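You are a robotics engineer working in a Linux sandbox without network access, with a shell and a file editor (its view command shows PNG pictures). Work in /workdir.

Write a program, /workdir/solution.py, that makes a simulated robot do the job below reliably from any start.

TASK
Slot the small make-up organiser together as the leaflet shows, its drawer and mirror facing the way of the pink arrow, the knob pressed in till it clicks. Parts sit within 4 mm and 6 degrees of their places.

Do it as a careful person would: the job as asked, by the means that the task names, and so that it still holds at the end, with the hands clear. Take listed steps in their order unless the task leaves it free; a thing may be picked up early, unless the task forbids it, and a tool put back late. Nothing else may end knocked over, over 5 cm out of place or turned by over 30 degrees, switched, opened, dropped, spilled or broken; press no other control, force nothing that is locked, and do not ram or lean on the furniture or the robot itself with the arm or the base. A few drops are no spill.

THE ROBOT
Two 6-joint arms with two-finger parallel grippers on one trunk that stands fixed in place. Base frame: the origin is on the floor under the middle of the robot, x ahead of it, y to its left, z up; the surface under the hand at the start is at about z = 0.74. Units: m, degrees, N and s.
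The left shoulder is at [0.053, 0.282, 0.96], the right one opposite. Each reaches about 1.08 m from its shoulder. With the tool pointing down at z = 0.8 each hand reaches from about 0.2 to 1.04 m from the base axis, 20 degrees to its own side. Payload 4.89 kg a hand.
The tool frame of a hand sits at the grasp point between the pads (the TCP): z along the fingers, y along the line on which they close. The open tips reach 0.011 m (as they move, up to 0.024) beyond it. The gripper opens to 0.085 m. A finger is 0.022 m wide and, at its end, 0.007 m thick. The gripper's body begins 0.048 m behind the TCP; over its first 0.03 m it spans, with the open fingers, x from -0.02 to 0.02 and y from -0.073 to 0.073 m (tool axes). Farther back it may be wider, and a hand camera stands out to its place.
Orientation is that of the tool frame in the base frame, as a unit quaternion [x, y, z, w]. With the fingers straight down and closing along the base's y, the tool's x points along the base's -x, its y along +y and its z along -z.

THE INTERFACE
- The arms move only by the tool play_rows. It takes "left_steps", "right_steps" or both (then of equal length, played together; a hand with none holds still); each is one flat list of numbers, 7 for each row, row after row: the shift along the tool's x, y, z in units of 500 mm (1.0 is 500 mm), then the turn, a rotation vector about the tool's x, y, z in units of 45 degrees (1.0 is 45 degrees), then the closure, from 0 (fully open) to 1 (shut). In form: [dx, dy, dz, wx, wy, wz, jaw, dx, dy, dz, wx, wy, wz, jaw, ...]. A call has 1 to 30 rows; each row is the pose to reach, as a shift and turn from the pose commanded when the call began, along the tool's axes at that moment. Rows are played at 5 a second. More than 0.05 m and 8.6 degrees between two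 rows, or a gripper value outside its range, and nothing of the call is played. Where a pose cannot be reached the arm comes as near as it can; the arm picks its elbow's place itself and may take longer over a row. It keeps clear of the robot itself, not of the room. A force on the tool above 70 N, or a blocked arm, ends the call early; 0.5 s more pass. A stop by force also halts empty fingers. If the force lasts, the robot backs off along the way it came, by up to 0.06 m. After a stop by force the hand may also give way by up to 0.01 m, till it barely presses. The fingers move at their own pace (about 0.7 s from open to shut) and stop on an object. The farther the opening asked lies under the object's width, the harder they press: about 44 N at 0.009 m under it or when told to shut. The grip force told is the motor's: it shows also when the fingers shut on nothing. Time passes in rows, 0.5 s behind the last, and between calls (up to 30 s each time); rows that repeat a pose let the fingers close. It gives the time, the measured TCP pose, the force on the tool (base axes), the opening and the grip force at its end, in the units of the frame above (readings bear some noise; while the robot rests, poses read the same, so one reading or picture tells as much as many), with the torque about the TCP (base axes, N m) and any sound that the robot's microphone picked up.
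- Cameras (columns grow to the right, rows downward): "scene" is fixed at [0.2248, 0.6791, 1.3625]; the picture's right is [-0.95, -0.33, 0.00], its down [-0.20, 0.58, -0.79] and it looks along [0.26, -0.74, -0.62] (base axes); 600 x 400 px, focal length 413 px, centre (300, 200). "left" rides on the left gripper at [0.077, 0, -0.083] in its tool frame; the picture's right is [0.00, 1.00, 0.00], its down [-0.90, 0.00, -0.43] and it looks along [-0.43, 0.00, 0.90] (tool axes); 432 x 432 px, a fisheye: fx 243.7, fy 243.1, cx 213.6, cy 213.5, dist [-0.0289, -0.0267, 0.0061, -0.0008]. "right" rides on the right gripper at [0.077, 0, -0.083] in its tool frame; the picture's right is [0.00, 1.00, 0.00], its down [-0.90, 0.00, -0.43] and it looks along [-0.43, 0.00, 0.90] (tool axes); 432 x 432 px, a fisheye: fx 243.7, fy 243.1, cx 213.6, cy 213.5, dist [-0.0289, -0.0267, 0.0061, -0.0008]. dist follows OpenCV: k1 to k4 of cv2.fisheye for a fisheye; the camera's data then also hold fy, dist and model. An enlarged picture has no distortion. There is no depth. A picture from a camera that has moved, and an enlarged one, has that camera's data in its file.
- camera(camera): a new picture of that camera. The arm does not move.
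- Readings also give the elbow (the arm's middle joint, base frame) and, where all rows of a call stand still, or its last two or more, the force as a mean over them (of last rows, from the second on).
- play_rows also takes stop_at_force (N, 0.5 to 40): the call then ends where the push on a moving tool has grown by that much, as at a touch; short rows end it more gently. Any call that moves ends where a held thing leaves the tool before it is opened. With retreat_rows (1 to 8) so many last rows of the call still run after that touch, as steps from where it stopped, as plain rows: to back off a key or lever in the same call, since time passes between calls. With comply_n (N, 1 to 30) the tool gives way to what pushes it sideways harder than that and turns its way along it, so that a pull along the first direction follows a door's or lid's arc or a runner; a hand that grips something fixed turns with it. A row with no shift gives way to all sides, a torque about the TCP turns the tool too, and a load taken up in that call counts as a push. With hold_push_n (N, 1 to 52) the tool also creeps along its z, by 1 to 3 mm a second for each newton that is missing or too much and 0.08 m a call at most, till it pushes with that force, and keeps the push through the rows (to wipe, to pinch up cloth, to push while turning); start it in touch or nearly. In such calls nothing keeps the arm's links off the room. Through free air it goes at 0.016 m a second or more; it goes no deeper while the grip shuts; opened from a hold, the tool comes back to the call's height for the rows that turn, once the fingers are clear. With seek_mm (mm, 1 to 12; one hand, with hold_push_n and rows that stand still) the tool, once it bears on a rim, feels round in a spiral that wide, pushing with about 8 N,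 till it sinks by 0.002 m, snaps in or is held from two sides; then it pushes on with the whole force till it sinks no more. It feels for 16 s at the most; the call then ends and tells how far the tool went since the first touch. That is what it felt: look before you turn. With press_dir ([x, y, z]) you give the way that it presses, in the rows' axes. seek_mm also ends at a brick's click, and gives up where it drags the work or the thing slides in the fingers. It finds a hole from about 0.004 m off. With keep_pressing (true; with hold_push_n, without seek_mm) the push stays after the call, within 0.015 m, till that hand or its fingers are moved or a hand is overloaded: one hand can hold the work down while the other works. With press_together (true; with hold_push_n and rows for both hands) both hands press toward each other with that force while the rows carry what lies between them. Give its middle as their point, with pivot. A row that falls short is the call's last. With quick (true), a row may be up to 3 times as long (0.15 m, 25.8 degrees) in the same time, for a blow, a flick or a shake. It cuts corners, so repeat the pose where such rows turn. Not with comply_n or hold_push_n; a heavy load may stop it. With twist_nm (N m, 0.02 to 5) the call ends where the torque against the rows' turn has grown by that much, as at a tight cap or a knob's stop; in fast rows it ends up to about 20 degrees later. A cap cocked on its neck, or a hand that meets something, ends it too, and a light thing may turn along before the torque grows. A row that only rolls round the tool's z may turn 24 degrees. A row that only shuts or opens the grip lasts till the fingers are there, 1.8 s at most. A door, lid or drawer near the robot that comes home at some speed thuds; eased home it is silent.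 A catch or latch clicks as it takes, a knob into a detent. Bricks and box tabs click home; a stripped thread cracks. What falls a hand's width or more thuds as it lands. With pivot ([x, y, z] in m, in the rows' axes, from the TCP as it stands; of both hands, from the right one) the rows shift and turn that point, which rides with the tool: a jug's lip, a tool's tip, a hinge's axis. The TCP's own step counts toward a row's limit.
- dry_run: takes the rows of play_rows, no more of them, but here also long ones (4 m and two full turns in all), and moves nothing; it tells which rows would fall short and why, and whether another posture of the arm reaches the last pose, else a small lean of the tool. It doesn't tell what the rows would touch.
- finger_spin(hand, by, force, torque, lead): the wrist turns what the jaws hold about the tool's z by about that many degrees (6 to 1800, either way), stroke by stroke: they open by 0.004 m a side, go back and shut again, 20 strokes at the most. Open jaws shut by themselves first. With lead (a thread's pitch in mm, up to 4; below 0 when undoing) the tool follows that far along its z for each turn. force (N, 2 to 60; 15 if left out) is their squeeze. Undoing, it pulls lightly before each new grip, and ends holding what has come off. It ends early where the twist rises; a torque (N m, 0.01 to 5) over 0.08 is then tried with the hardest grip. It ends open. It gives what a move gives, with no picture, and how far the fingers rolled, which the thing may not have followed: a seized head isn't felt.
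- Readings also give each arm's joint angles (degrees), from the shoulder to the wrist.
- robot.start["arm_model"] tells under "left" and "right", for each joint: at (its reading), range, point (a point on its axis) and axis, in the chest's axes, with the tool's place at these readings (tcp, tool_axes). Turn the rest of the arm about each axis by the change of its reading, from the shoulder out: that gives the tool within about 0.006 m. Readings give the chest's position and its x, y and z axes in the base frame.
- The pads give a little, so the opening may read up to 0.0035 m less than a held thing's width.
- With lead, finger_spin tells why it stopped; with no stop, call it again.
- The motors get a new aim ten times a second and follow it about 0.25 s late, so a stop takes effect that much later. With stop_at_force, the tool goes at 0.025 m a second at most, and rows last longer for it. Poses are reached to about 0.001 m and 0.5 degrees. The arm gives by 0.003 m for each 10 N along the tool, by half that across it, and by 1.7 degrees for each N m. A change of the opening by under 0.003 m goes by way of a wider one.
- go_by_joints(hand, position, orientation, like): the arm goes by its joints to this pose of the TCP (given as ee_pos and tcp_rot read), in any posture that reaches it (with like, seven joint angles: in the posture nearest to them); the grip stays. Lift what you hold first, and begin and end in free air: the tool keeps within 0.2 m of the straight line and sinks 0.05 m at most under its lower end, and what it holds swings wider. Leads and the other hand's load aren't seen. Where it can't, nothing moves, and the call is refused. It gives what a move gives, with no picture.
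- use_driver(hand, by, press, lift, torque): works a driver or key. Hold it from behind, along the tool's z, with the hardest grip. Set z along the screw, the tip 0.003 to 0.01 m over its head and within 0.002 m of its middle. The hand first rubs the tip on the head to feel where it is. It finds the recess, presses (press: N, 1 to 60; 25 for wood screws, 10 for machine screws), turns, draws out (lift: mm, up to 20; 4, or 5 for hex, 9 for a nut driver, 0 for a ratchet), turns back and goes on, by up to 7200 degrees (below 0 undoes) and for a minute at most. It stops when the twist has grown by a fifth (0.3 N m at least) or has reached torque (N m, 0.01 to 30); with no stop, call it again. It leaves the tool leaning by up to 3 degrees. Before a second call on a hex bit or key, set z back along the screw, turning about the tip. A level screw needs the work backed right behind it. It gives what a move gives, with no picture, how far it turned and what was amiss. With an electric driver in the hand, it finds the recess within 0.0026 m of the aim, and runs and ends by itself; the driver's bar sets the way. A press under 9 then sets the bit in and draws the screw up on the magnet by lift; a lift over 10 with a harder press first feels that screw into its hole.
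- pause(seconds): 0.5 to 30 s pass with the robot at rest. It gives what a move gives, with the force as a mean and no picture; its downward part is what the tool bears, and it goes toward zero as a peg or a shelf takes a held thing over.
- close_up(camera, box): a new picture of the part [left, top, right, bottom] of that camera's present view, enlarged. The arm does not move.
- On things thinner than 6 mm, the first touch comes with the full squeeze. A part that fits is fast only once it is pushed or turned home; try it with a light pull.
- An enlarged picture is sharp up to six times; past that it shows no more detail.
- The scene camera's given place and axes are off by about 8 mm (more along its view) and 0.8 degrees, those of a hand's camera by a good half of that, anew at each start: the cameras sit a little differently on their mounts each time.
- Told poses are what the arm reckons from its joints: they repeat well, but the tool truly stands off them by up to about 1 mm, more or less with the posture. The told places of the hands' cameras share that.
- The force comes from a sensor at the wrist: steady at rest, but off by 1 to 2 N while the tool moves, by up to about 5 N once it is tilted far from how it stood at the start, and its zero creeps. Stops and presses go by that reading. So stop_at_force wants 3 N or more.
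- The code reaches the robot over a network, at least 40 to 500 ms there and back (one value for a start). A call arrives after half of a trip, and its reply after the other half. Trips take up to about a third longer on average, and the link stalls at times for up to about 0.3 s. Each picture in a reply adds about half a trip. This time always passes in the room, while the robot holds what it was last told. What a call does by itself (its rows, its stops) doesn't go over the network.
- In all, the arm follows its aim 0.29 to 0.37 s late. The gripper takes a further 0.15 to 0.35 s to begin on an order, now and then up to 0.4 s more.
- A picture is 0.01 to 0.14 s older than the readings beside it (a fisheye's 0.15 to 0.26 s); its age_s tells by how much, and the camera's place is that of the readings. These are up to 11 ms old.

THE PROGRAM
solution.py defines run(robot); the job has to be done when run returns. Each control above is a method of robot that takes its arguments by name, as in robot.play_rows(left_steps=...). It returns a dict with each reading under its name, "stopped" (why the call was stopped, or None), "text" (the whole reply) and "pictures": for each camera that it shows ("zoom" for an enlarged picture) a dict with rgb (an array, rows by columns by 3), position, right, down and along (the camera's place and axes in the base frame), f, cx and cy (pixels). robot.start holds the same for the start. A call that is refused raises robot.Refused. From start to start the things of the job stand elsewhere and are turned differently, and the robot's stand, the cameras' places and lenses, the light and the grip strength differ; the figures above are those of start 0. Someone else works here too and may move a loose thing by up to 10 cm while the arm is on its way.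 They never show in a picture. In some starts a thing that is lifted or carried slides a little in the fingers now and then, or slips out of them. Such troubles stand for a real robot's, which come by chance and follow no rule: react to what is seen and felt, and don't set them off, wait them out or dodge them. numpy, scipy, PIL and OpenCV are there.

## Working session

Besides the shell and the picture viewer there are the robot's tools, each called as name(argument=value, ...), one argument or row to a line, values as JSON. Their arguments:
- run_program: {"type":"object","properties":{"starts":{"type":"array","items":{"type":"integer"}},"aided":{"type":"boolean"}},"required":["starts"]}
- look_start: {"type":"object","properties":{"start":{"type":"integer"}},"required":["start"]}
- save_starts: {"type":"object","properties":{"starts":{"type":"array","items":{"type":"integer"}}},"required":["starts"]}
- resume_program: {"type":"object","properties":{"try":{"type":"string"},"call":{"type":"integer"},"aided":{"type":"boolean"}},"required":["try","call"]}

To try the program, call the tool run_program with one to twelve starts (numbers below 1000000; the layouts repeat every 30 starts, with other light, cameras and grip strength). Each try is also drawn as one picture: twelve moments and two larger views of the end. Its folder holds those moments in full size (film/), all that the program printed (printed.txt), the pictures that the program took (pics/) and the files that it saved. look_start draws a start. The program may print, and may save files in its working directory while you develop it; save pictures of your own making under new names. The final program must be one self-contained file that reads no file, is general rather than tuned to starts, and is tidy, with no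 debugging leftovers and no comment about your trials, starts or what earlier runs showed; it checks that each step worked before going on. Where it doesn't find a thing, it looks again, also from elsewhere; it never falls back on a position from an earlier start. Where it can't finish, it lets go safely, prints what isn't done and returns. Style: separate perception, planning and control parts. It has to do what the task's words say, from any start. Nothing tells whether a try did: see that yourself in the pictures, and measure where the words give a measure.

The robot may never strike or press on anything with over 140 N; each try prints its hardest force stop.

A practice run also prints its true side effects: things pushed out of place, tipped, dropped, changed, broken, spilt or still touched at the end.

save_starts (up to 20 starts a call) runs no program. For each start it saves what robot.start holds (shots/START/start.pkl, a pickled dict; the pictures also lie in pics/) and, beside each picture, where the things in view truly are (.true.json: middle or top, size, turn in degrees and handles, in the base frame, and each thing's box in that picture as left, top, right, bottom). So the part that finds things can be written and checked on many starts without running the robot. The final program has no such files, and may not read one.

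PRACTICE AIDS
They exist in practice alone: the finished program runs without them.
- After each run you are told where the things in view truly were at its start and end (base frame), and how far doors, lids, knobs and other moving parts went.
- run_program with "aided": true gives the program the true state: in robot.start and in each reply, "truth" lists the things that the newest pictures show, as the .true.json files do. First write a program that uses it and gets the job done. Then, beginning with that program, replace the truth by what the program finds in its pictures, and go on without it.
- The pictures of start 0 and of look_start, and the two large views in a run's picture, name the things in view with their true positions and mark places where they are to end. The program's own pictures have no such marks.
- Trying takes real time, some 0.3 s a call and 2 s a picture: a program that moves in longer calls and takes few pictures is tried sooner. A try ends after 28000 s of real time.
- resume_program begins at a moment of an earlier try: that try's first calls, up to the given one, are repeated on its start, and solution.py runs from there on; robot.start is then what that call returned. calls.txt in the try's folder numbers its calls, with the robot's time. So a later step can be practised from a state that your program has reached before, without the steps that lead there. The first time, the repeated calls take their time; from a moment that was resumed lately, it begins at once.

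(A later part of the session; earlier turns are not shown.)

```bash
cd /workdir && cat src/30_plan.py src/32_regrasp.py
```

```text
# =============================================================================
# Planning: tool poses, viewpoints, grasps and routes
# =============================================================================

ARM_BASE = np.array([0.06, 0.42])
HAND_LENGTH, WRIST_LINKS, WRIST_OFFSET, WRIST_RADIUS = 0.242, (0.1, 0.14), 0.134, 0.065
WIDEST = 0.085
ROLL_LIMIT = 165
STEEPEST_LEAN = 55
PLAY, HOVER = 12 * MM, 25 * MM
ROW_SHIFT, ROW_TURN = 0.045, 8.3


def tool_pose(position, yaw, tilt=(0.0, 0.0, 0.0)):
    """The tool turned by yaw about the vertical, then tilted by a level rotation vector."""
    return motion(np.r_[position, tilt]) @ turn(Z, yaw) @ DOWN


def wrist_axes(tool, sign):
    """The point where an arm's last two axes meet, and the directions of its fourth and fifth axes."""
    centre = apply(tool, -HAND_LENGTH * Z)
    away = centre[:2] - ARM_BASE * (1, sign)
    bearing = np.arctan2(away[1], away[0]) + sign * np.arcsin(min(1, WRIST_OFFSET / np.linalg.norm(away)))
    fourth = np.array([-np.sin(bearing), np.cos(bearing), 0])
    return centre, sign * fourth, unit(np.cross(fourth, tool[:3, 2]))


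def wrist_points(tool, sign):
    """Points along the middle of the links between the gripper and the forearm."""
    centre, fourth, fifth = wrist_axes(tool, sign)
    joints = np.cumsum([centre, WRIST_LINKS[0] * fifth, WRIST_LINKS[1] * fourth], axis=0)
    return np.linspace([apply(tool, -0.13 * Z), *joints[:-1]], joints, 5).reshape(-1, 3)


def wrist_angles(tool, sign):
    """Tilt, yaw and wrist roll of a tool pose; the yaw runs on through all that the wrist can roll."""
    axis = np.cross(-Z, tool[:3, 2])
    tilt = unit(axis) * np.degrees(np.arctan2(np.linalg.norm(axis), -tool[2, 2]))
    fifth = wrist_axes(tool, sign)[2] @ tool[:3, :3]
    roll = np.degrees(np.arctan2(fifth[1], fifth[0]))
    return tilt, roll + wrapped(heading(motion(np.r_[0, 0, 0, -tilt]) @ tool @ DOWN) - roll), roll


def row_poses(start, end, sign, step):
    """Evenly spaced tool poses from start to end, with a gentle last step."""
    (tilt, yaw, _), (last_tilt, last_yaw, _) = wrist_angles(start, sign), wrist_angles(end, sign)
    way = end[:3, 3] - start[:3, 3]
    swing = np.linalg.norm(last_tilt - tilt) + abs(last_yaw - yaw)
    count = int(np.ceil(max(np.linalg.norm(way) / step, swing / ROW_TURN, 1e-9)))
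    shares = list(np.arange(1, count + 1) / count)
    if np.linalg.norm(way) / count > 0.01 or swing / count > 2:
        shares.insert(-1, 1 - 0.25 / count)
    return [tool_pose(start[:3, 3] + share * way, yaw + share * (last_yaw - yaw), tilt + share * (last_tilt - tilt))
            for share in shares]


def viewpoint(mount, target, distance, yaw, lean=0.0, slant=15.0):
    """The tool pose from which the camera sees a target at some slant from the fingers' direction.

    lean tilts the tool so that the camera looks more nearly level.
    """
    frame = turn(Z, yaw) @ DOWN @ turn(Y, -lean)
    seen_at = mount[:3, 3] + distance * apply(turn(Y, -slant), Z)
    return pose(target - apply(frame, seen_at)) @ frame


def route(start, end, sign, outline, ceiling):
    """The ends of the crossing on which an outline (tool frame) stays over a height."""
    hang = max(tool[2, 3] - apply(tool, outline)[:, 2].min() for tool in [start, *row_poses(start, end, sign, 1.0)])
    return [shift(z=max(0.0, ceiling + hang - tool[2, 3])) @ tool for tool in (start, end)]


def clearance(tool, opening, obstacles):
    """The widest of a few margins (mm) by which the hand clears the points; 0 if none."""
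    local = apply(inverse(tool), obstacles)
    local = local[np.linalg.norm(local[:, :2], axis=1) < 0.13]
    widest = 0
    for margin in (1, 4, 8):
        hand = gripper(round(min(opening, WIDEST) + 3 * MM, 3), margin)
        if (apply(tool, hand.filling(0.01))[:, 2].min() < TABLE_Z
                or any(slab.contains(local).any() for slab in hand.slabs)):
            break
        widest = margin
    return widest


def nearness(points, others):
    return KDTree(points).query(others)[0].min()


def awkwardness(tools, opening, sign, obstacles):
    """A cost for some tool poses that grows with wrist roll and with nearness to things."""
    roll, room = max(abs(wrist_angles(tool, sign)[2]) for tool in tools), 8
    for tool in tools:
        room = min(room, clearance(tool, opening, obstacles)) if roll < ROLL_LIMIT else 0
        if not room or nearness(wrist_points(tool, sign), obstacles[::23]) < WRIST_RADIUS:
            return np.inf
    return roll / ROLL_LIMIT + 8 / room


def arms_apart(tool, other_tool, sign):
    """The room between the wrists of a hand and the other one."""
    return nearness(wrist_points(tool, sign), wrist_points(other_tool, -sign)) - 2 * WRIST_RADIUS


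def ranked(options, cost):
    """The options of finite cost, cheapest first."""
    costs = [cost(option) for option in options]
    return [options[k] for k in np.argsort(costs, kind="stable") if np.isfinite(costs[k])]


def backed_off(tool, distance):
    """A tool pose drawn back as steeply as it can be while the pads stay in their planes."""
    return pose(distance * unit(Z - tool[2, 1] * tool[:3, 1])) @ tool


def way_in(scene, part, height, sign):
    """A part's pose at a height over its goal; it loses its slant on the way down."""
    goal = scene.floor.world @ part.goal
    slant = np.copysign(part.slant, goal[:2, 0] @ (1, sign)) * ramp(height, 0.045, 0.075)
    return goal @ shift(z=height) @ turn(Y, slant)


def ranked_grasps(scene, part, grasps, frames, sign):
    """Those of some grasps with which a hand could hold a part in each of some poses."""
    obstacles = scene.cloud(part)
    return ranked(grasps, lambda grasp: grasp.flaw + awkwardness(
        [frame @ grasp.tool for frame in frames], grasp.width + PLAY, sign, obstacles))


def ranked_steadyings(scene, pressing, sign):
    """Grasps on the built-in back that leave room for the other hand, which presses the knob in."""
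    back, obstacles = scene.back, scene.cloud(scene.back, scene.knob)

    def cost(grasp):
        tool = scene.floor.world @ back.goal @ grasp.tool
        room = arms_apart(tool, pressing, sign)
        return awkwardness([tool], grasp.width + PLAY, sign, obstacles) - 20 * room if room > 0 else np.inf

    return ranked(back.grasps, cost)


def laying_lean(grasp):
    """The lean of the tool that brings a held knob's axis nearest to level, and the slope that remains."""
    leans = np.arange(0, STEEPEST_LEAN + 1, 5)
    slopes = np.degrees(np.arcsin([min(1, abs((DOWN @ turn(Y, lean) @ inverse(grasp.tool))[2, 2])) for lean in leans]))
    return leans[slopes.argmin()], slopes.min()


def ranked_tipping_grasps(scene, sign):
    """The grasps on the knob's head with which it could be laid on its side."""
    knob, width, obstacles = scene.knob.world, KNOB_WIDTH * MM, scene.cloud(scene.knob)
    grasps = []
    for yaw, lean in itertools.product(heading(knob) + np.arange(0, 360, 22.5), (0, -12, -20, -30)):
        tips = pose(knob[:3, 3]) @ turn(Z, yaw) @ DOWN @ turn(Y, lean) @ shift(3 * MM, 0, 5 * MM)
        rise = max(0.0, TABLE_Z + MM - apply(tips, PAD_HALF_WIDTH * X)[2])
        if rise < 4.5 * MM:
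            grasps.append(Grasp(inverse(knob) @ shift(z=rise) @ tips @ shift(z=-finger_reach(width)), width, 0))

    def cost(grasp):
        askew, slope = abs(grasp.tool[2, 1]), laying_lean(grasp)[1]
        shallowness = (inverse(grasp.tool)[2, 3] - finger_reach(width)) / MM
        return (20 * max(0.0, askew - 0.15) + (slope / 20) ** 2 + shallowness / 3
                + awkwardness([knob @ grasp.tool], width + PLAY, sign, obstacles))

    return ranked(grasps, cost)


def free_spots(scene, part):
    """A few points of bare table among the things, roomiest first."""
    things = np.vstack([thing.points() for thing in scene.others(part)])[::5, :2]
    spots = table_grid(things.min(0), things.max(0))[::3, ::3].reshape(-1, 3)
    rim = ConvexHull(things).equations
    room = np.min([KDTree(things).query(spots[:, :2])[0],
                   KDTree(scene.floor.points()[:, :2]).query(spots[:, :2])[0] - 0.015,
                   0.02 - (spots[:, :2] @ rim[:, :2].T + rim[:, 2]).max(1)], axis=0)
    while room.max() > 0.025:
        spot = spots[room.argmax()]
        yield spot
        room[np.linalg.norm(spots - spot, axis=1) < 0.05] = 0


def retaking(scene, knob):
    """The tool pose that would take the knob from above, once it has settled from this pose."""
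    axis = unit(knob[:3, 2] * (1, 1, 0))
    return axis_frame((*knob[:2, 3], TABLE_Z + KNOB_WIDTH / 2 * MM), axis) @ scene.knob.grasps[0].tool


def ranked_layings(scene, grasp, spot, sign):
    """Tool poses that lay a held knob on its side at a spot, where it can then be taken from above."""
    obstacles, lean, tools = scene.cloud(scene.knob), laying_lean(grasp)[0], []
    outline = np.vstack([gripper(grasp.width).filling(0.01), apply(inverse(grasp.tool), KNOB.filling(MM))])
    for yaw in range(0, 360, 20):
        tool = turn(Z, yaw) @ DOWN @ turn(Y, lean)
        knob = tool @ inverse(grasp.tool)
        tools.append(pose(spot - (*knob[:2, 3], apply(tool, outline)[:, 2].min() - MM)) @ tool)

    def cost(tool):
        later = retaking(scene, tool @ inverse(grasp.tool))
        return awkwardness([tool, later], grasp.width + PLAY, sign, obstacles) + 2 * max(0.0, tool[0, 2])

    return ranked(tools, cost)


def knob_viewpoints(scene, mount, sign):
    """Tool poses all round the knob, those first from which nothing hides it."""
    knob = scene.knob

    def cost(tool):
        points = knob.points(8 * MM) + 5 * MM * Z
        eyes, hidden = np.tile((tool @ mount)[:3, 3], (len(points), 1)), False
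        for thing in scene.others(knob):
            hidden |= thing.shape.blocks(apply(inverse(thing.world), points), apply(inverse(thing.world), eyes))
        return 10 * np.mean(hidden) + (wrist_angles(tool, sign)[2] / 150) ** 6 - tool[0, 3]

    return ranked([viewpoint(mount, knob.world[:3, 3], 0.34, yaw, 0, 32) for yaw in range(0, 360, 30)], cost)


# =============================================================================
# Planning: picking a fallen part up, and passing it from hand to hand
# =============================================================================

def grasp_at(points, x, depth):
    """The grasp across y, on a body's points, with the pads at x and so deep in; None if it would not hold."""
    strip = points[np.abs(points[:, 0] - x) < PAD_HALF_WIDTH + 1.5 * MM]
    tip = strip[:, 2].min() + depth
    between = strip[strip[:, 2] < tip + 2 * MM]
    low, width = between[:, 1].min(), np.ptp(between[:, 1])
    patches = [between[np.abs(between[:, 1] - face) < 0.6 * MM, ::2] for face in (low, low + width)]
    start, end = np.maximum(*[patch.min(0) for patch in patches]), np.minimum(*[patch.max(0) for patch in patches])
    short, long = np.sort(end - start) / MM
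    if width > WIDEST - 5.5 * MM or long < 9 or short < (3 if width > 2 * PANEL * MM else 11):
        return None
    flaw = np.linalg.norm((start + end) / 2 - points.mean(0)[::2]) / 0.04 + 30 / long + 4 * MM / depth + 10 * width
    return Grasp(shift(x, low + width / 2, tip - finger_reach(width)), width, flaw)


@functools.lru_cache(None)
def all_grasps(scene, part):
    """A part's usual grasps, and grasps across each of its axes from all round it."""
    cloud = apply(inverse(part.world), np.vstack([item.points(1.5 * MM) for item in scene.group(part)]))
    grasps = list(part.grasps)
    for across, angle in itertools.product((pose(), turn(Z, 90), turn(X, 90)), range(0, 360, 30)):
        frame = across @ turn(Y, angle)
        points = apply(inverse(frame), cloud)
        for x, depth in itertools.product(np.arange(points[:, 0].min(), points[:, 0].max(), 8 * MM), (4, 12, 24)):
            grasp = grasp_at(points, x, depth * MM)
            if grasp:
                grasps += [grasp._replace(tool=frame @ grasp.tool @ turn(Z, flip)) for flip in (0, 180)]
    return sorted(grasps, key=lambda grasp: grasp.flaw)


def ranked_placing_grasps(scene, part, sign):
    """The grasps with which a hand could set a part in its place."""
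    grasps = [grasp for grasp in all_grasps(scene, part)
              if grasp.tool[2, 2] < -0.8 and abs(grasp.tool[1, 1]) > 0.9 and grasp.width < part.grasps[0].width + MM]
    return ranked_grasps(scene, part, grasps, [scene.floor.world @ part.goal], sign)


def ranked_pickings(scene, part):
    """The (side, grasp) pairs by which a fallen part can be picked up, those that need least passing on first."""
    obstacles = scene.cloud(part)
    placing = {(sign, id(grasp)) for sign in (1, -1) for grasp in ranked_placing_grasps(scene, part, sign)}

    def cost(option):
        sign, grasp = option
        tool = part.world @ grasp.tool
        lean = np.linalg.norm(wrist_angles(tool, sign)[0])
        if lean > STEEPEST_LEAN + 15:
            return np.inf
        passes = 0 if (sign, id(grasp)) in placing else 1 if abs(grasp.tool[2, 2]) < 0.2 else 1.5
        return 5 * passes + grasp.flaw + (lean / 40) ** 3 - sign * tool[1, 3] + awkwardness(
            [backed_off(tool, distance) for distance in (0, 0.02, 0.05)], grasp.width + PLAY, sign, obstacles)

    return ranked(list(itertools.product((1, -1), all_grasps(scene, part))), cost)


def handovers(scene, part, held, sign):
    """Grasps for the other hand that bring a held part nearer to being placed, each with the part's pose for it."""
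    sideways = [grasp for grasp in all_grasps(scene, part) if abs(grasp.tool[2, 2]) < 0.2]
    spot = shift(0.47, scene.floor.world[1, 3] / 2, 1.03)
    giver = apply(held.tool, gripper(round(held.width + PLAY / 2, 3)).filling(6 * MM))
    for grasp in ranked_placing_grasps(scene, part, -sign) + sideways:
        giving, taking = held.tool[:3, 2], grasp.tool[:3, 2]
        if not -0.55 < giving @ taking < 0.3:
            continue
        up, left = -unit(giving + taking), sign * unit(taking - giving)
        centred = inverse(pose((held.tool + grasp.tool)[:3, 3] / 2, np.c_[np.cross(left, up), left, up]))
        if clearance(spot @ centred @ grasp.tool, grasp.width + PLAY, apply(spot @ centred, giver)) < 8:
            continue
        for frame in (spot @ turn(Z, yaw) @ centred for yaw in (0, -25, 25)):
            if all(abs(wrist_angles(frame @ each.tool, side)[2]) < ROLL_LIMIT
                   for each, side in ((held, sign), (grasp, -sign))):
                yield grasp, frame
```

```bash
cd /workdir && cat src/40_control.py src/45_lookout.py
```

```text
# =============================================================================
# Control: one hand with its camera
# =============================================================================

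MOST_ROWS = 30
TOUCH = 5


class Trouble(Exception):
    """A step has not worked."""


class Hand:
    """Moves one arm, and keeps its commanded pose (aim) and its measured pose (tool)."""

    def __init__(self, robot, side, sign):
        self.robot, self.side, self.sign = robot, side, sign
        self.tool = Node(pose(), name=f"{side} hand")
        self._read(robot.start)
        self.aim, self.asked_opening = self.tool.local, WIDEST
        self.lens = robot.start["pictures"][side]
        self.mount = inverse(self.tool.local) @ camera_pose(self.lens)
        self.grey, self.load, self.load_width = None, None, 0

    def _read(self, reply):
        axes = Rotation.from_quat(reply[f"{self.side}_tcp_rot"]).as_matrix()
        self.tool.local = pose(reply[f"{self.side}_ee_pos"], axes)
        self.opening = reply[f"{self.side}_opening"]
        self.force = np.array(reply[f"{self.side}_force"])
        self.tool.shape = gripper(round(min(self.opening, WIDEST), 3))
        self.reply = reply  #D

    def _rows(self, poses):
        rows, last = [], np.zeros(3)
        for each in poses:
            way, swing = np.split(twist_between(self.aim, each), 2)
            last = min(swing, swing - 360 * unit(swing), key=lambda option: np.linalg.norm(option - last))
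            rows += [*way / 0.5, *last / 45, 1 - self.asked_opening / WIDEST]
        return {f"{self.side}_steps": [float(value) for value in rows]}

    def _poses(self, waypoints, step):
        return [each for start, end in zip([self.aim, *waypoints], waypoints)
                for each in row_poses(start, end, self.sign, step)]

    def reaches(self, *waypoints):
        legs = [row_poses(start, end, self.sign, 1.0) for start, end in zip([self.aim, *waypoints], waypoints)]
        try:
            reply = self.robot.dry_run(**self._rows([each for leg in legs for each in leg[::-10][::-1]]))
        except self.robot.Refused:
            return False
        if "fall short" in reply["text"]: print("   dry", [fmt(w @ DOWN) for w in waypoints if w[2, 3] < .9], reply["text"][:150])  #D
        return "fall short" not in reply["text"]

    def move(self, *waypoints, step=ROW_SHIFT, opening=None, rest=1, **options):
        """Go through the waypoints; False if a touch that was asked for ended the move."""
        if opening is not None:
            self.asked_opening = min(opening, WIDEST)
        poses = self._poses(waypoints or [self.aim], step)
        poses += poses[-1:] * rest
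        self.heard = ""  #D
        for first in range(0, len(poses), MOST_ROWS):
            batch = poses[first:first + MOST_ROWS]
            lag = inverse(self.tool.local) @ self.aim
            reply = self.robot.play_rows(**self._rows(batch), **options)
            self._read(reply)
            self.heard += reply["text"]  #D
            short = "out of reach" in reply["text"]
            if reply["stopped"] or short:
                self.aim = self.tool.local @ lag
            elif options or gap(self.aim, batch[-1])[0] < 2 * MM:
                self.aim = batch[-1]
            else:
                self.aim = batch[-1] @ motion(0.5 * twist_between(batch[-1], self.tool.local))
            if short or (reply["stopped"] and "as was asked" not in reply["stopped"]):
                raise Trouble(f"the {self.side} arm did not get where it was sent")
            if reply["stopped"]:
                return False
        return True

    def feel(self, *waypoints, step=5 * MM):
        """Go gently; False if the hand or its load touches something on the way."""
        return self.move(*waypoints, step=step, stop_at_force=TOUCH)

    def press(self, way, force):
        """Push along a direction, feeling round for a hole; True if something snaps in."""
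        reply = self.robot.play_rows(**self._rows([self.aim] * 5), hold_push_n=force, seek_mm=4,
                                     press_dir=(way @ self.aim[:3, :3]).tolist())
        self._read(reply)
        self.aim = self.tool.local
        print("press", [l for l in reply["text"].splitlines() if ":" not in l[:22] or "heard" in l or "stopped" in l], self.force)  #D
        return "snap" in reply["text"]

    def grip(self, opening):
        self.move(opening=opening, rest=2)

    def grips(self, width):
        return abs(self.opening - width) < min(0.3 * width, 5 * MM)

    def still_holds(self):
        self.grip(0)
        return self.opening > 0.5 * self.load_width

    def picture(self):
        return View(self.robot.camera(camera=self.side)["pictures"][self.side], Node(self.tool.local @ self.mount))

    def close_up(self, points, border=6):
        """An enlarged picture of the part of the camera's view that holds the points."""
        camera = Node(self.tool.local @ self.mount)
        limit = len(self.lens["rgb"])
        pixels = np.clip(project(self.lens, apply(inverse(camera.world), points)), 0, limit)
        size = np.clip(np.ptp(pixels, axis=0).max() + 2 * border, limit / 7, 0.85 * limit)
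        corner = np.clip((pixels.min(0) + pixels.max(0) - size) / 2, 0, limit - size)
        reply = self.robot.close_up(camera=self.side, box=np.r_[corner, corner + size].round(1).tolist())
        return View(reply["pictures"]["zoom"], camera)


class Rig:
    """Both hands, and their ways over the things on the table."""

    def __init__(self, robot, scene):
        self.scene = scene
        self.left, self.right = self.hands = Hand(robot, "left", 1), Hand(robot, "right", -1)

    def other(self, hand):
        return self.right if hand is self.left else self.left

    def holding(self, part):
        return next((hand for hand in self.hands if hand.load is part), None)

    def nearest_first(self, thing):
        return self.hands if thing.world[1, 3] > self.scene.floor.world[1, 3] / 2 else self.hands[::-1]

    def crossing(self, hand, target):
        """The two poses between which a hand passes over everything on its way to a target."""
        load = self.scene.group(hand.tool)
        outline = [apply(inverse(hand.tool.world), thing.corners()) for thing in load]
        ceiling = max(thing.corners()[:, 2].max() for thing in self.scene.things if thing not in load) + HOVER
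        return route(hand.aim, target, hand.sign, np.vstack([gripper(0).filling(0.01), *outline]), ceiling)

    def rise(self, hand):
        above = self.crossing(hand, hand.aim)[0]
        if gap(hand.aim, above)[0] > MM:
            hand.move(above, step=0.02, rest=0)

    def cross_over(self, hand, target):
        up, over = self.crossing(hand, target)
        if hand.load is None and hand.asked_opening < WIDEST:
            self.rise(hand)
        hand.move(up, over, opening=None if hand.load else WIDEST)

    def travel(self, hand, target):
        self.cross_over(hand, target)
        if gap(hand.aim, target)[0] > 2 * MM and not hand.feel(target):
            raise Trouble(f"the {hand.side} hand met something on its way down")

    def can_visit(self, hand, *targets):
        """Whether a hand could come down on each of these poses in turn."""
        stops = [(self.crossing(hand, target)[1], target) for target in targets]
        return hand.reaches(*[each for above, target in stops for each in (above, target, above)][:-1])

    def go_to_any(self, hand, targets):
        """Take a hand to the first of some poses that it reaches; False if there is none."""
        for target in targets:
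            if np.less(gap(hand.aim, target), (0.02, 3)).all():
                return True
            if self.can_visit(hand, target):
                self.travel(hand, target)
                return True
        return False

    def stand_by(self, hand):
        """Take a hand to its post beside the work, from where it watches the floor."""
        middle = apply(self.scene.floor.world, 0.05 * Z)
        self.go_to_any(hand, [viewpoint(hand.mount, middle, 0.52, -yaw * hand.sign, 27, 27) for yaw in (125, 105, 85)])


# =============================================================================
# Control: taking the cameras to where they see the things
# =============================================================================

WORK_AREA = (0.2, -0.42), (0.78, 0.45)
OUTLOOKS = (0.09, 0.2), (0.0, 0.16), (0.18, 0.28)
GOOD_FIT = 0.55


class Lookout:
    """Keeps the scene up to date."""

    def __init__(self, rig):
        self.rig, self.scene = rig, rig.scene
        self.depth_doubt = 5

    def screens(self):
        return self.scene.others() + [hand.tool for hand in self.rig.hands]

    def _fit(self, view, root, room):
        return fit_on_table(view, self.scene.group(root), root, self.screens(), room, self.depth_doubt)

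    def lose(self, root):
        self.scene.unseen.update(self.scene.group(root))
        raise Trouble(f"the {root.name} is not where it was")

    def outlooks(self, hands):
        """Wide views of the table from one place after another, each with the hand that took it."""
        middle = np.array([0.46, 0.0]) if self.depth_doubt else self.scene.floor.world[:2, 3]
        for (ahead, aside), hand in itertools.product(OUTLOOKS, hands):
            target, other = tool_pose((*middle + (ahead, hand.sign * aside), 1.1), 0, 12 * Y), self.rig.other(hand)
            if np.linalg.norm((other.aim - target)[:2, 3]) < 0.3:
                self.rig.go_to_any(other, [shift(y=0.42 * other.sign) @ target])
            if self.rig.go_to_any(hand, [target]):
                view = hand.picture()
                hand.grey = table_colour(view) if hand.grey is None else hand.grey
                yield hand, view

    def find(self, root, hands):
        """Search the table for a group of things."""
        items = self.scene.group(root)
        self.scene.unseen.update(items)
        for hand, view in self.outlooks(hands):
            before, finds = root.local, []
            guess = shift(*(view.camera.world - root.world)[:2, 3]) @ root.world
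            search = ColourSearch(view, hand.grey, root, items, self.scene.others())
            for score, root.local in search.places(guess, *WORK_AREA):
                finds.append((score + self._fit(view, root, 8), score, root.local))
            _, score, root.local = max(finds, key=lambda found: found[0])
            agreement = self._fit(hand.close_up(self.scene.corners(root)), root, 10)
            print("search", hand.side, root.name, round(score, 2), round(agreement, 2), fmt(root.world), [round(f[0], 2) for f in finds])  #D
            if score > 0.3 and agreement > GOOD_FIT:
                self.scene.unseen.difference_update(items)
                return
            root.local = before
        raise Trouble(f"the {root.name} is nowhere to be seen")

    def track(self, hand, root):
        """Look again at a group on the table."""
        before = root.local
        view = hand.close_up(self.scene.corners(root), 15)
        agreement = self._fit(view, root, 15)
        print("track", root.name, round(agreement, 2), tw(before, root.local)[[0, 1, 5]])  #D
        if agreement < GOOD_FIT:
            root.local = before
            self.lose(root)
        return view

    def calibrate(self, hand):
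        """Find how the camera sits on the hand by viewing the floor with the wrist turned three ways."""
        floor, sightings = self.scene.floor, []
        self.rig.stand_by(self.rig.other(hand))
        for yaw in (70, -10, -90):
            self.rig.go_to_any(hand, [viewpoint(hand.mount, floor.world[:3, 3], 0.3, yaw * hand.sign, 0, slant)
                                      for slant in (15, 5)])
            view = hand.close_up(floor.corners(), 14)
            sweep([view], [floor], view.camera, slack(25, 25), [hand.tool], 4 * MM)
            Fit([view], [floor], {view.camera: slack(10, 10, 20, 0.1, 0.1, 0.5)}, [hand.tool], (10, 6, 3))
            fit = Fit([view], [floor], {view.camera: slack(10, 10, 20, 1, 1, 1)}, [hand.tool])
            print("  cal", round(fit.agreement(), 2))  #D
            if fit.agreement() < GOOD_FIT:
                return False
            sightings.append((hand.tool.world, inverse(view.camera.world) @ floor.world))
        mount, found, miss = solve_mount(hand.mount, floor.world, sightings)
        if miss < 8:
            hand.mount, floor.local = mount, found
        return miss < 8

    def survey(self):
        """Calibrate both cameras and find everything but the knob."""
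        scene, (left, right) = self.scene, self.rig.hands
        for hand in sorted(self.rig.hands, key=lambda each: each.sign * each.aim[1, 3]):
            self.rig.travel(hand, tool_pose((0.55, hand.sign * 0.2, 1.1), 0, 12 * Y))
        self.find(scene.floor, (right, left))
        for hands in ((right, left), (left, right)):
            for _ in range(3):
                if self.calibrate(hands[0]):
                    break
                self.find(scene.floor, hands)
            else:
                raise Trouble("the cameras could not be calibrated")
        self.depth_doubt = 0
        for root in (scene.racks[0], scene.cover):
            self.find(root, (left, right))
        for root in (*scene.racks[1:], scene.drawer, scene.holder):
            self.find(root, (right, left))

    def inspect_knob(self):
        """View the knob from two sides to learn how it lies; False if it is not there."""
        knob, views, used = self.scene.knob, [], []
        hand, other = self.rig.nearest_first(knob)
        self.rig.stand_by(other)
        for tool in knob_viewpoints(self.scene, hand.mount, hand.sign):
            if len(used) < 2 and all(55 < gap(tool, each)[1] for each in used) and self.rig.go_to_any(hand, [tool]):
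                used.append(tool)
                views.append(hand.close_up(knob.corners(), 25))
        found = bool(views) and fit_knob(views, hand.grey, self.scene, self.screens()) > GOOD_FIT
        (self.scene.unseen.discard if found else self.scene.unseen.add)(knob)
        return found

    def find_knob(self):
        knob = self.scene.knob
        if knob not in self.scene.unseen and self.inspect_knob():
            return
        for hand, view in self.outlooks(self.rig.hands[::-1]):
            for knob.local in gold_specks(view, hand.grey, self.scene)[:2]:
                if self.inspect_knob():
                    return
        raise Trouble("the knob is nowhere to be seen")

    def before_grasp(self, hand, part):
        """Refine the place of a part under a hand."""
        if part is self.scene.knob:
            view, before = hand.close_up(part.corners(), 25), part.local
            stand = Node(pose(part.world[:3, 3]))
            part.attach(stand)
            fit = Fit([view], [part], {stand: slack(2, 2)}, self.screens())
            part.attach(None)
            print("knob track", round(fit.clearness(), 2), tw(before, part.local))  #D
            if fit.clearness() < 0.35:
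                self.lose(part)
            return
        view = self.track(hand, part.parent or part)
        if part.parent:
            before = part.world  #D
            fit = Fit([view], [part], {part: slack(2, 0.5, 0, 1, 0, 0.5)}, self.screens())
            print("in rack", round(fit.agreement(), 2), round(fit.clearness(), 2), tw(before, part.world))  #D

    def between_fingers(self, hand, part):
        """Make sure that a part has not been moved away while the hand came down."""
        root = part.parent or part
        view = hand.close_up(self.scene.corners(root), 15)
        fit = Fit([view], self.scene.group(root), {view.camera: slack(0.5, 0.5, 0.5)}, self.screens(), (2, 1.2))
        print("between", round(fit.agreement(), 2), round(fit.clearness(), 2))  #D
        if fit.agreement() < 0.4:
            self.lose(root)

    def measure(self, hand):
        """Refine the places of the organiser and of the part that a hand holds over it."""
        scene, part, other = self.scene, hand.load, self.rig.other(hand)
        seat = apply(scene.floor.world, part.goal[:3, 3] + box_corners((-0.07, -0.06, 0), (0.07, 0.06, 0)))
        own = hand.close_up(np.vstack([seat, part.corners()[::2]]))
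        side, detail = other.close_up(scene.corners(scene.floor)), other.close_up(scene.corners(part), 14)
        detail.camera, hold = side.camera, Node(shift(z=0.012), hand.tool)
        before = scene.floor.local
        before_part = part.local  #D
        part.attach(hold)
        floor_agreement, part_agreement = fit_over_floor(own, side, detail, scene, hold, self.screens())
        part.attach(hand.tool)
        print("measure floor", tw(before, scene.floor.world)[[0, 1, 2, 5]], "part", tw(before_part, part.local), "miss", tw(scene.floor.world @ part.goal, part.world))  #D
        if floor_agreement < GOOD_FIT:
            scene.floor.local = before
            self.lose(scene.floor)
        return part_agreement > GOOD_FIT

    def measure_hole(self, hand):
        """Refine the places of the drawer and of the knob that a hand holds before it."""
        scene, drawer, knob = self.scene, self.scene.drawer, self.scene.knob
        view = hand.close_up(np.vstack([scene.drawer_front.corners(), knob.corners()]), 20)
        items, before = scene.group(scene.floor), scene.floor.local
        search = functools.partial(sweep, [view], items, scene.floor, slack(5, 5, about_z=2.5), self.screens())
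        fit = best_fit([view], items, {scene.floor: slack(2, 2, 0.5, 0, 0, 1), drawer: slack(0.5, 1.5, 0, 0, 0, 0.3)},
                       self.screens() + [knob], search)
        held = knob.local  #D
        knob_fit = Fit([view], [knob], {knob: slack(2, 0.3, 0.5, 0.1, 0.5)}, self.screens())
        knob.goal = drawer.local @ KNOB_SEAT
        print("hole", round(fit.agreement(), 2), round(knob_fit.agreement(), 2), "floor", tw(before, scene.floor.world), "drawer", tw(drawer.goal, drawer.local), "knob", tw(held, knob.local), "miss", tw(scene.floor.world @ knob.goal, knob.world))  #D
```

```bash
cd /workdir && cat src/50_job.py; cat dev/wrap.py; cat dev/e4.py; cat dev/e6.py; cat dev/ev.sh
```

```text
# =============================================================================
# The job: the leaflet's steps, each one checked and tried again if need be
# =============================================================================

ATTEMPTS = 6
NUDGES = np.array([(0, 0), (0, 0), (1, 0), (-1, 0), (0, 1), (0, -1)]) * 0.7 * MM
KNOB_PUSHES = 16, 22, 28


class Job:
    def __init__(self, robot):
        self.scene = Scene()
        self.rig = Rig(robot, self.scene)
        self.lookout = Lookout(self.rig)
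        self.done = []

    def over_goal(self, part, height):
        """The tool pose that holds a part at a distance from its goal, along the way in."""
        return way_in(self.scene, part, height, self.rig.holding(part).sign) @ inverse(part.local)

    # ----- taking and letting go

    def choose_grasp(self, part):
        """A hand and a grasp with which a part can be taken and set in its place, if there are any."""
        goal = self.scene.floor.world @ part.goal
        for hand in self.rig.nearest_first(part):
            self.rig.stand_by(self.rig.other(hand))
            for grasp in ranked_grasps(self.scene, part, hand.sign):
                if part is self.scene.knob and not ranked_steadyings(self.scene, goal @ grasp.tool, -hand.sign):
                    continue
                stops = shift(-3 * MM) @ part.world, way_in(self.scene, part, part.entry + HOVER / 2, hand.sign), goal
                if self.rig.can_visit(hand, *[stop @ grasp.tool for stop in stops]):
                    return hand, grasp
        return None

    def take(self, hand, part, grasp):
        self.rig.travel(hand, shift(z=0.11) @ part.world @ grasp.tool)
        self.lookout.before_grasp(hand, part)
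        tool = part.world @ grasp.tool
        hand.move(shift(z=0.1) @ tool, opening=grasp.width + PLAY, rest=3)
        if not hand.feel(tool) and gap(hand.tool.world, tool)[0] > 2 * MM:
            self.lookout.lose(part.parent or part)
        self.lookout.between_fingers(hand, part)
        hand.grip(0)
        print("grip", hand.side, grasp.lean, hand.opening, hand.force, tw(tool, hand.tool.world))  #D
        if not hand.grips(grasp.width):
            hand.grip(grasp.width + PLAY)
            self.lookout.lose(part.parent or part)
        hand.load, hand.load_width = part, grasp.width
        part.parent, part.local = hand.tool, inverse(grasp.tool)
        hand.move(shift(z=0.04) @ hand.aim, step=0.01, rest=0)

    def let_go(self, hand, parent=None, play=10 * MM):
        hand.grip(hand.opening + play)
        if hand.load:
            hand.load.attach(parent)
        hand.load = None

    def leave(self, hand):
        hand.move(hand.aim @ shift(z=-0.035), step=0.012, rest=0)
        self.rig.rise(hand)

    def set_down(self, hand, tool=None):
        """Put a hand's load on the table, at a given tool pose or else on a free spot."""
        if tool is None:
            foot = np.r_[hand.load.world[:2, 3], hand.load.points()[:, 2].min()]
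            tools = (pose(spot - foot) @ hand.aim for spot in free_spots(self.scene, hand.load))
            tool = next((each for each in tools if self.rig.can_visit(hand, each)), shift(z=TABLE_Z - foot[2]) @ hand.aim)
        self.rig.travel(hand, shift(z=HOVER / 2) @ tool)
        hand.feel(tool, step=2 * MM)
        self.let_go(hand, play=5 * MM)
        hand.move(rest=8)
        self.leave(hand)

    # ----- the parts that go in from above

    def slot_in(self, hand, part):
        self.rig.stand_by(self.rig.other(hand))
        self.rig.cross_over(hand, self.over_goal(part, part.entry + HOVER))
        hand.feel(self.over_goal(part, part.entry + HOVER))
        self.lookout.measure(hand)
        for nudge in NUDGES:
            height, aligned = self.progress(part)
            start = height + 5 * MM if aligned else max(height, part.entry + HOVER / 2)
            hand.move(shift(z=start - height + 2 * MM) @ hand.aim, self.over_goal(part, start), step=6 * MM)
            if aligned:
                heights = [each for each in (0.075, 0.045, -4 * MM) if each < start]
                hand.feel(*[shift(*nudge) @ self.over_goal(part, each) for each in heights], step=3 * MM)
            print("down", tw(self.scene.floor.world @ part.goal, part.world), "as was asked" in hand.heard, hand.force)  #D
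            self.lookout.measure(hand)
            height, still_aligned = self.progress(part)
            if aligned and still_aligned and height < 3 * MM:
                self.let_go(hand, self.scene.floor)
                part.local = part.goal
                return self.leave(hand)
        raise Trouble(f"the {part.name} does not go in")

    def progress(self, part):
        """A held part's height over its goal, and whether it is in line with the way in."""
        height = part.world[2, 3] - (self.scene.floor.world @ part.goal)[2, 3]
        distance, angle = gap(self.over_goal(part, height) @ part.local, part.world)
        return max(height, 0), distance < 2.5 * MM and angle < 2.5

    # ----- the knob

    def choose_tipping(self):
        """A hand, a grasp and a last tool pose that lay the knob on its side in the open."""
        scene = self.scene
        for hand in self.rig.nearest_first(scene.knob):
            self.rig.stand_by(self.rig.other(hand))
            grasps = (grasp for grasp in ranked_tipping_grasps(scene, hand.sign)
                      if self.rig.can_visit(hand, shift(-3 * MM) @ scene.knob.world @ grasp.tool))
            for grasp, spot in itertools.product(itertools.islice(grasps, 1), free_spots(scene, scene.knob)):
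                for tool in ranked_layings(scene, grasp, spot, hand.sign):
                    if self.rig.can_visit(hand, tool, retaking(scene, tool @ inverse(grasp.tool))):
                        return hand, grasp, tool
        raise Trouble("the knob cannot be got at")

    def lay_knob_down(self):
        """See to it that the knob lies on its side; gives the hand and the grasp that can then take it."""
        knob = self.scene.knob
        holder = self.rig.holding(knob)
        if holder:
            self.set_down(holder)
        for _ in range(ATTEMPTS):
            self.lookout.find_knob()
            lying = abs(knob.world[2, 2]) < 0.25 and knob.world[2, 3] < TABLE_Z + 12 * MM
            choice = lying and self.choose_grasp(knob)
            if choice:
                return choice
            hand, grasp, tool = self.choose_tipping()
            print("lay", hand.side, fmt(knob.world @ grasp.tool @ DOWN), "->", fmt(tool @ DOWN), fmt(tool @ inverse(grasp.tool)))  #D
            self.take(hand, knob, grasp)
            self.set_down(hand, tool)
        raise Trouble("the knob does not stay on its side")

    def steady(self, hand, pressing):
        """Hold the organiser by its back."""
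        back = self.scene.back
        grasps = ranked_steadyings(self.scene, pressing, hand.sign)
        grasp = next((each for each in grasps if self.rig.can_visit(hand, back.world @ each.tool)), None)
        if grasp is None:
            raise Trouble("the back is out of reach")
        self.rig.travel(hand, shift(z=0.07) @ back.world @ grasp.tool)
        self.lookout.track(hand, self.scene.floor)
        hand.move(shift(z=0.06) @ back.world @ grasp.tool, opening=grasp.width + PLAY, rest=3)
        if not hand.feel(back.world @ grasp.tool):
            self.lookout.lose(self.scene.floor)
        hand.grip(0)
        print("steady", grasp.lean, hand.opening, hand.force, arms_apart(hand.aim, pressing, hand.sign))  #D
        if not hand.grips(grasp.width):
            self.lookout.lose(self.scene.floor)

    def press_in(self, hand, knob):
        other, start = self.rig.other(hand), knob.entry + HOVER / 2
        self.rig.stand_by(other)
        self.rig.cross_over(hand, self.over_goal(knob, start))
        self.lookout.measure(hand)
        self.steady(other, self.over_goal(knob, 0))
        self.rig.travel(hand, self.over_goal(knob, start))
        for force in KNOB_PUSHES:
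            self.lookout.measure_hole(hand)
            hand.move(self.over_goal(knob, knob.entry + MM), step=4 * MM)
            if hand.press(-knob.world[:3, 2], force):
                break
            hand.move(pose(knob.world[:3, 2] * start) @ hand.aim, step=4 * MM)
        else:
            raise Trouble("the knob does not click")
        for each in (hand, other):
            self.let_go(each, self.scene.floor)
        self.scene.drawer.local, knob.local = DRAWER_SHUT, DRAWER_SHUT @ KNOB_SEAT
        for each in (other, hand):
            self.leave(each)

    # ----- the order of things

    def add(self, part):
        hand = self.rig.holding(part)
        if self.scene.floor in self.scene.unseen:
            self.lookout.find(self.scene.floor, sorted(self.rig.hands, key=lambda each: each is hand))
        (self.press_in if part is self.scene.knob else self.slot_in)(hand or self.fetch(part), part)
        self.done.append(part)

    def fetch(self, part):
        root = part.parent or part
        if part is not self.scene.knob and root in self.scene.unseen:
            self.lookout.find(root, self.rig.nearest_first(root))
        choice = self.lay_knob_down() if part is self.scene.knob else self.choose_grasp(part)
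        if choice is None:
            raise Trouble(f"the {part.name} cannot be got at")
        hand, grasp = choice
        self.take(hand, part, grasp)
        return hand

    def back_off(self):
        """Free the hands that carry nothing, and lift both clear."""
        for hand in self.rig.hands:
            if hand.load and not hand.still_holds():
                self.scene.unseen.update(self.scene.group(hand.load))
                if hand.load is not self.scene.knob: raise RuntimeError("slipped out")  #D
                self.let_go(hand)
            elif not hand.load and hand.asked_opening == 0:
                self.let_go(hand)
        for hand in sorted(self.rig.hands, key=lambda each: -each.aim[2, 3]):
            self.rig.rise(hand)

    def attempt(self, step, *arguments):
        """Carry out a step, starting it afresh after any trouble."""
        for tries_left in reversed(range(ATTEMPTS)):
            try:
                return step(*arguments)
            except Trouble as trouble:
                if not tries_left:
                    raise
                print(f"Trying again: {trouble}.")
            with contextlib.suppress(Trouble):
                self.back_off()

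    def assemble(self):
        self.attempt(self.lookout.survey)
        checkpoint(self, "survey")  #D
        self.attempt(self.lay_knob_down)
        for part in self.scene.parts:
            checkpoint(self, "next: " + part.name)  #D
            self.attempt(self.add, part)

    def withdraw(self):
        """Set down whatever is still held, and take both hands away from the work."""
        with contextlib.suppress(Trouble):
            self.back_off()
        for hand in sorted(self.rig.hands, key=lambda each: each.load is not None):
            with contextlib.suppress(Trouble):
                if hand.load:
                    self.set_down(hand)
                self.rig.stand_by(hand)


# ---------------- development wrapper ----------------
import pickle as _pickle, os as _os, traceback as _tb, time as _time
np.set_printoptions(precision=2, suppress=True, linewidth=220)
def tw(a, b): return twist_between(a, b) * [1000, 1000, 1000, 1, 1, 1]
def fmt(p): return f"[{p[0,3]*1000:.1f} {p[1,3]*1000:.1f} {p[2,3]*1000:.1f} yaw {heading(p):.1f} tilt {np.degrees(np.arccos(np.clip(p[2,2],-1,1))):.1f}]"
import builtins as _b
def print(*a):
    with open('log.txt', 'a') as f: _b.print(REC.n, *a, file=f)
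def _pack(r):
    r = dict(r)
    if r.get('pictures'): r['pictures'] = {k: {**p, 'rgb': int(p['rgb'].sum())} for k, p in r['pictures'].items()}
    return r
class _Rec:
    def __init__(s, robot):
        s._r = robot; s.start = robot.start; s.Refused = robot.Refused; s.n = 0; s.t = robot.start.get('t', 0)
        s._dump('start', {}, robot.start)
    def _dump(s, name, kw, r):
        if not getattr(s._r, 'replay', 0) == 1:
            with open('rec.pkl', 'ab') as f: _pickle.dump((name, kw, _pack(r)), f)
    def __getattr__(s, name):
        def call(**kw):
            s.n += 1
            try: r = getattr(s._r, name)(**kw)
            except s.Refused as e:
                s._dump(name, kw, {'refused': str(e)}); print('  REFUSED', name, e); raise
            s._dump(name, kw, r); s.t = r.get('t', s.t)
            for l in r['text'].splitlines():
                if name != 'dry_run' and any(w in l for w in ('sound', 'heard', 'reach', 'left the', 'slid', 'slip', 'blocked')) or l.startswith('stopped') and 'as was asked' not in l: print(f'  ! t={s.t}', l[:300])
            return r
        return call
def _state(job):
    return dict(things={t.name: (t.local, t.parent and t.parent.name, t in job.scene.unseen) for t in job.scene.things},
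                hands={h.side: (h.aim, h.mount, h.asked_opening, h.grey, {k: v for k, v in h.lens.items() if k != 'rgb'}) for h in job.rig.hands}, done=[p.name for p in job.done])
def checkpoint(job, label=''):
    print(f'== checkpoint call {REC.n} t={REC.t} {label}')
    if not getattr(REC._r, 'replay', 0) == 1: _pickle.dump(_state(job), open(f'state{REC.n}.pkl', 'wb'))
def restore(robot):
    st = _pickle.loads(RESUME[1]); REC.n = RESUME[0]
    robot.start = dict(robot.start, pictures={k: dict(v[4], rgb=np.zeros((432, 432, 3), np.uint8)) for k, v in st['hands'].items()})
    if 'left_ee_pos' not in robot.start: robot.start = dict(robot.pause(seconds=0.5), pictures=robot.start['pictures'])
    job = Job(robot); by = {t.name: t for t in job.scene.things + [h.tool for h in job.rig.hands]}
    job.scene.unseen = set(); job.lookout.depth_doubt = 0
    for n, (local, parent, unseen) in st['things'].items():
        by[n].local, by[n].parent = local, by.get(parent)
        if unseen: job.scene.unseen.add(by[n])
    for h in job.rig.hands: h.aim, h.mount, h.asked_opening, h.grey, _ = st['hands'][h.side]
    for h in job.rig.hands: h.load = next((p for p in job.scene.parts if p.parent is h.tool), None)
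    for h in job.rig.hands: h.load_width = h.opening
    job.done = [by[n] for n in st['done']]
    return job
def run(robot):
    global REC
    REC = _Rec(robot); t0 = _time.time()
    try: main(REC, restore(REC) if RESUME else Job(REC))
    except Exception: print(_tb.format_exc())
    print(f'== end call {REC.n} t={REC.t} real {_time.time()-t0:.0f} cpu {_time.process_time():.0f}')
def main(robot, job):
    sc,L,R=job.scene,job.lookout,job.rig
    try:
        if not RESUME: job.assemble()
        for part in sc.parts:
            if part in job.done: continue
            checkpoint(job,'next: '+part.name);job.attempt(job.add,part)
    except RuntimeError:
        hand=next(h for h in R.hands if h.load);part=hand.load;job.let_go(hand);checkpoint(job,'slipped '+part.name)
        spot=np.r_[part.world[:2,3],TABLE_Z+.03];R.rise(hand)
        R.stand_by(R.other(hand))
        for yaw in (-120,-60,0,60,120):
            if R.go_to_any(hand,[viewpoint(hand.mount,spot,.4,yaw,0,25)]): hand.close_up(spot+box_corners((-.12,-.12,0),(.12,.12,0)))
    job.withdraw();checkpoint(job,'end')
    for h in R.hands: h.close_up(sc.corners(sc.floor))
PLAN={ # floor xy of the layout -> (built, dropped)
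3:(0,[0,2,11]),5:(1,[1,9,4]),6:(2,[2,8,6]),7:(3,[3,12,11]),8:(4,[4,6,9]),10:(5,[5,8,7]),11:(7,[7,8,11]),12:(12,[12])}
def main(robot, job):
    sc,L,R=job.scene,job.lookout,job.rig
    L.survey();checkpoint(job,'survey')
    s=min(FLOORS,key=lambda k:np.linalg.norm(np.array(FLOORS[k])-sc.floor.world[:2,3]))
    built,drops=PLAN[s];rng=np.random.default_rng(s);print('layout',s)
    L.find_knob()
    if sc.knob.world[2,3]>.76 or nearness(sc.floor.points(),sc.knob.points())<.005: job.attempt(job.lay_knob_down)
    for part in sc.parts[:built]:
        if part is not sc.knob: checkpoint(job,'next: '+part.name);job.attempt(job.add,part)
    cases=[]
    for k in drops:
        part=sc.parts[k]
        try: hand=job.fetch(part)
        except Trouble as t: print('skip',t);job.back_off();continue
        up,over=R.crossing(hand,job.over_goal(part,part.entry+HOVER))
        path=row_poses(up,over,hand.sign,.02);mid=path[int(rng.uniform(0.1,1)*len(path))]
        with contextlib.suppress(Trouble): hand.move(up,mid,rest=0)
        spot=np.r_[part.world[:2,3],TABLE_Z+.03];job.let_go(hand);sc.unseen.update(sc.group(part));last=part.world;part.local=shift(z=TABLE_Z)
        checkpoint(job,'dropped '+part.name);views=[]
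        for yaw in (-135,-67,0,67,135):
            if R.go_to_any(hand,[viewpoint(hand.mount,spot,.42,yaw,0,25)]):
                v=hand.close_up(spot+np.c_[ellipse(0,0,.16,.16),np.zeros(24)]);views.append((v.lens,v.camera.world))
        cases.append(dict(name=part.name,state=_state(job),views=views,spot=spot,last=last,side=hand.side,truth=hand.reply.get('truth')))
        _pickle.dump(cases,open('cases.pkl','wb'))
FLOORS={3: [0.415, -0.005], 5: [0.432, -0.003], 6: [0.41, -0.019], 7: [0.414, -0.121], 8: [0.456, 0.101], 10: [0.427, -0.015], 11: [0.399, -0.066], 12: [0.465, 0.045]}
#!/bin/bash
# ev.sh RUNPREFIX : notable events
for d in /workdir/runs/$1*; do echo "# $(basename $d)"; grep -E '^[0-9]+ (  !|Trying|== end|== checkpoint.*slipped|Traceback|  REFUSED|Not done|Gave)|^[<A-Za-z].*(Error|Trouble)' $d/log.txt | cut -c1-${2:-170}; done
```

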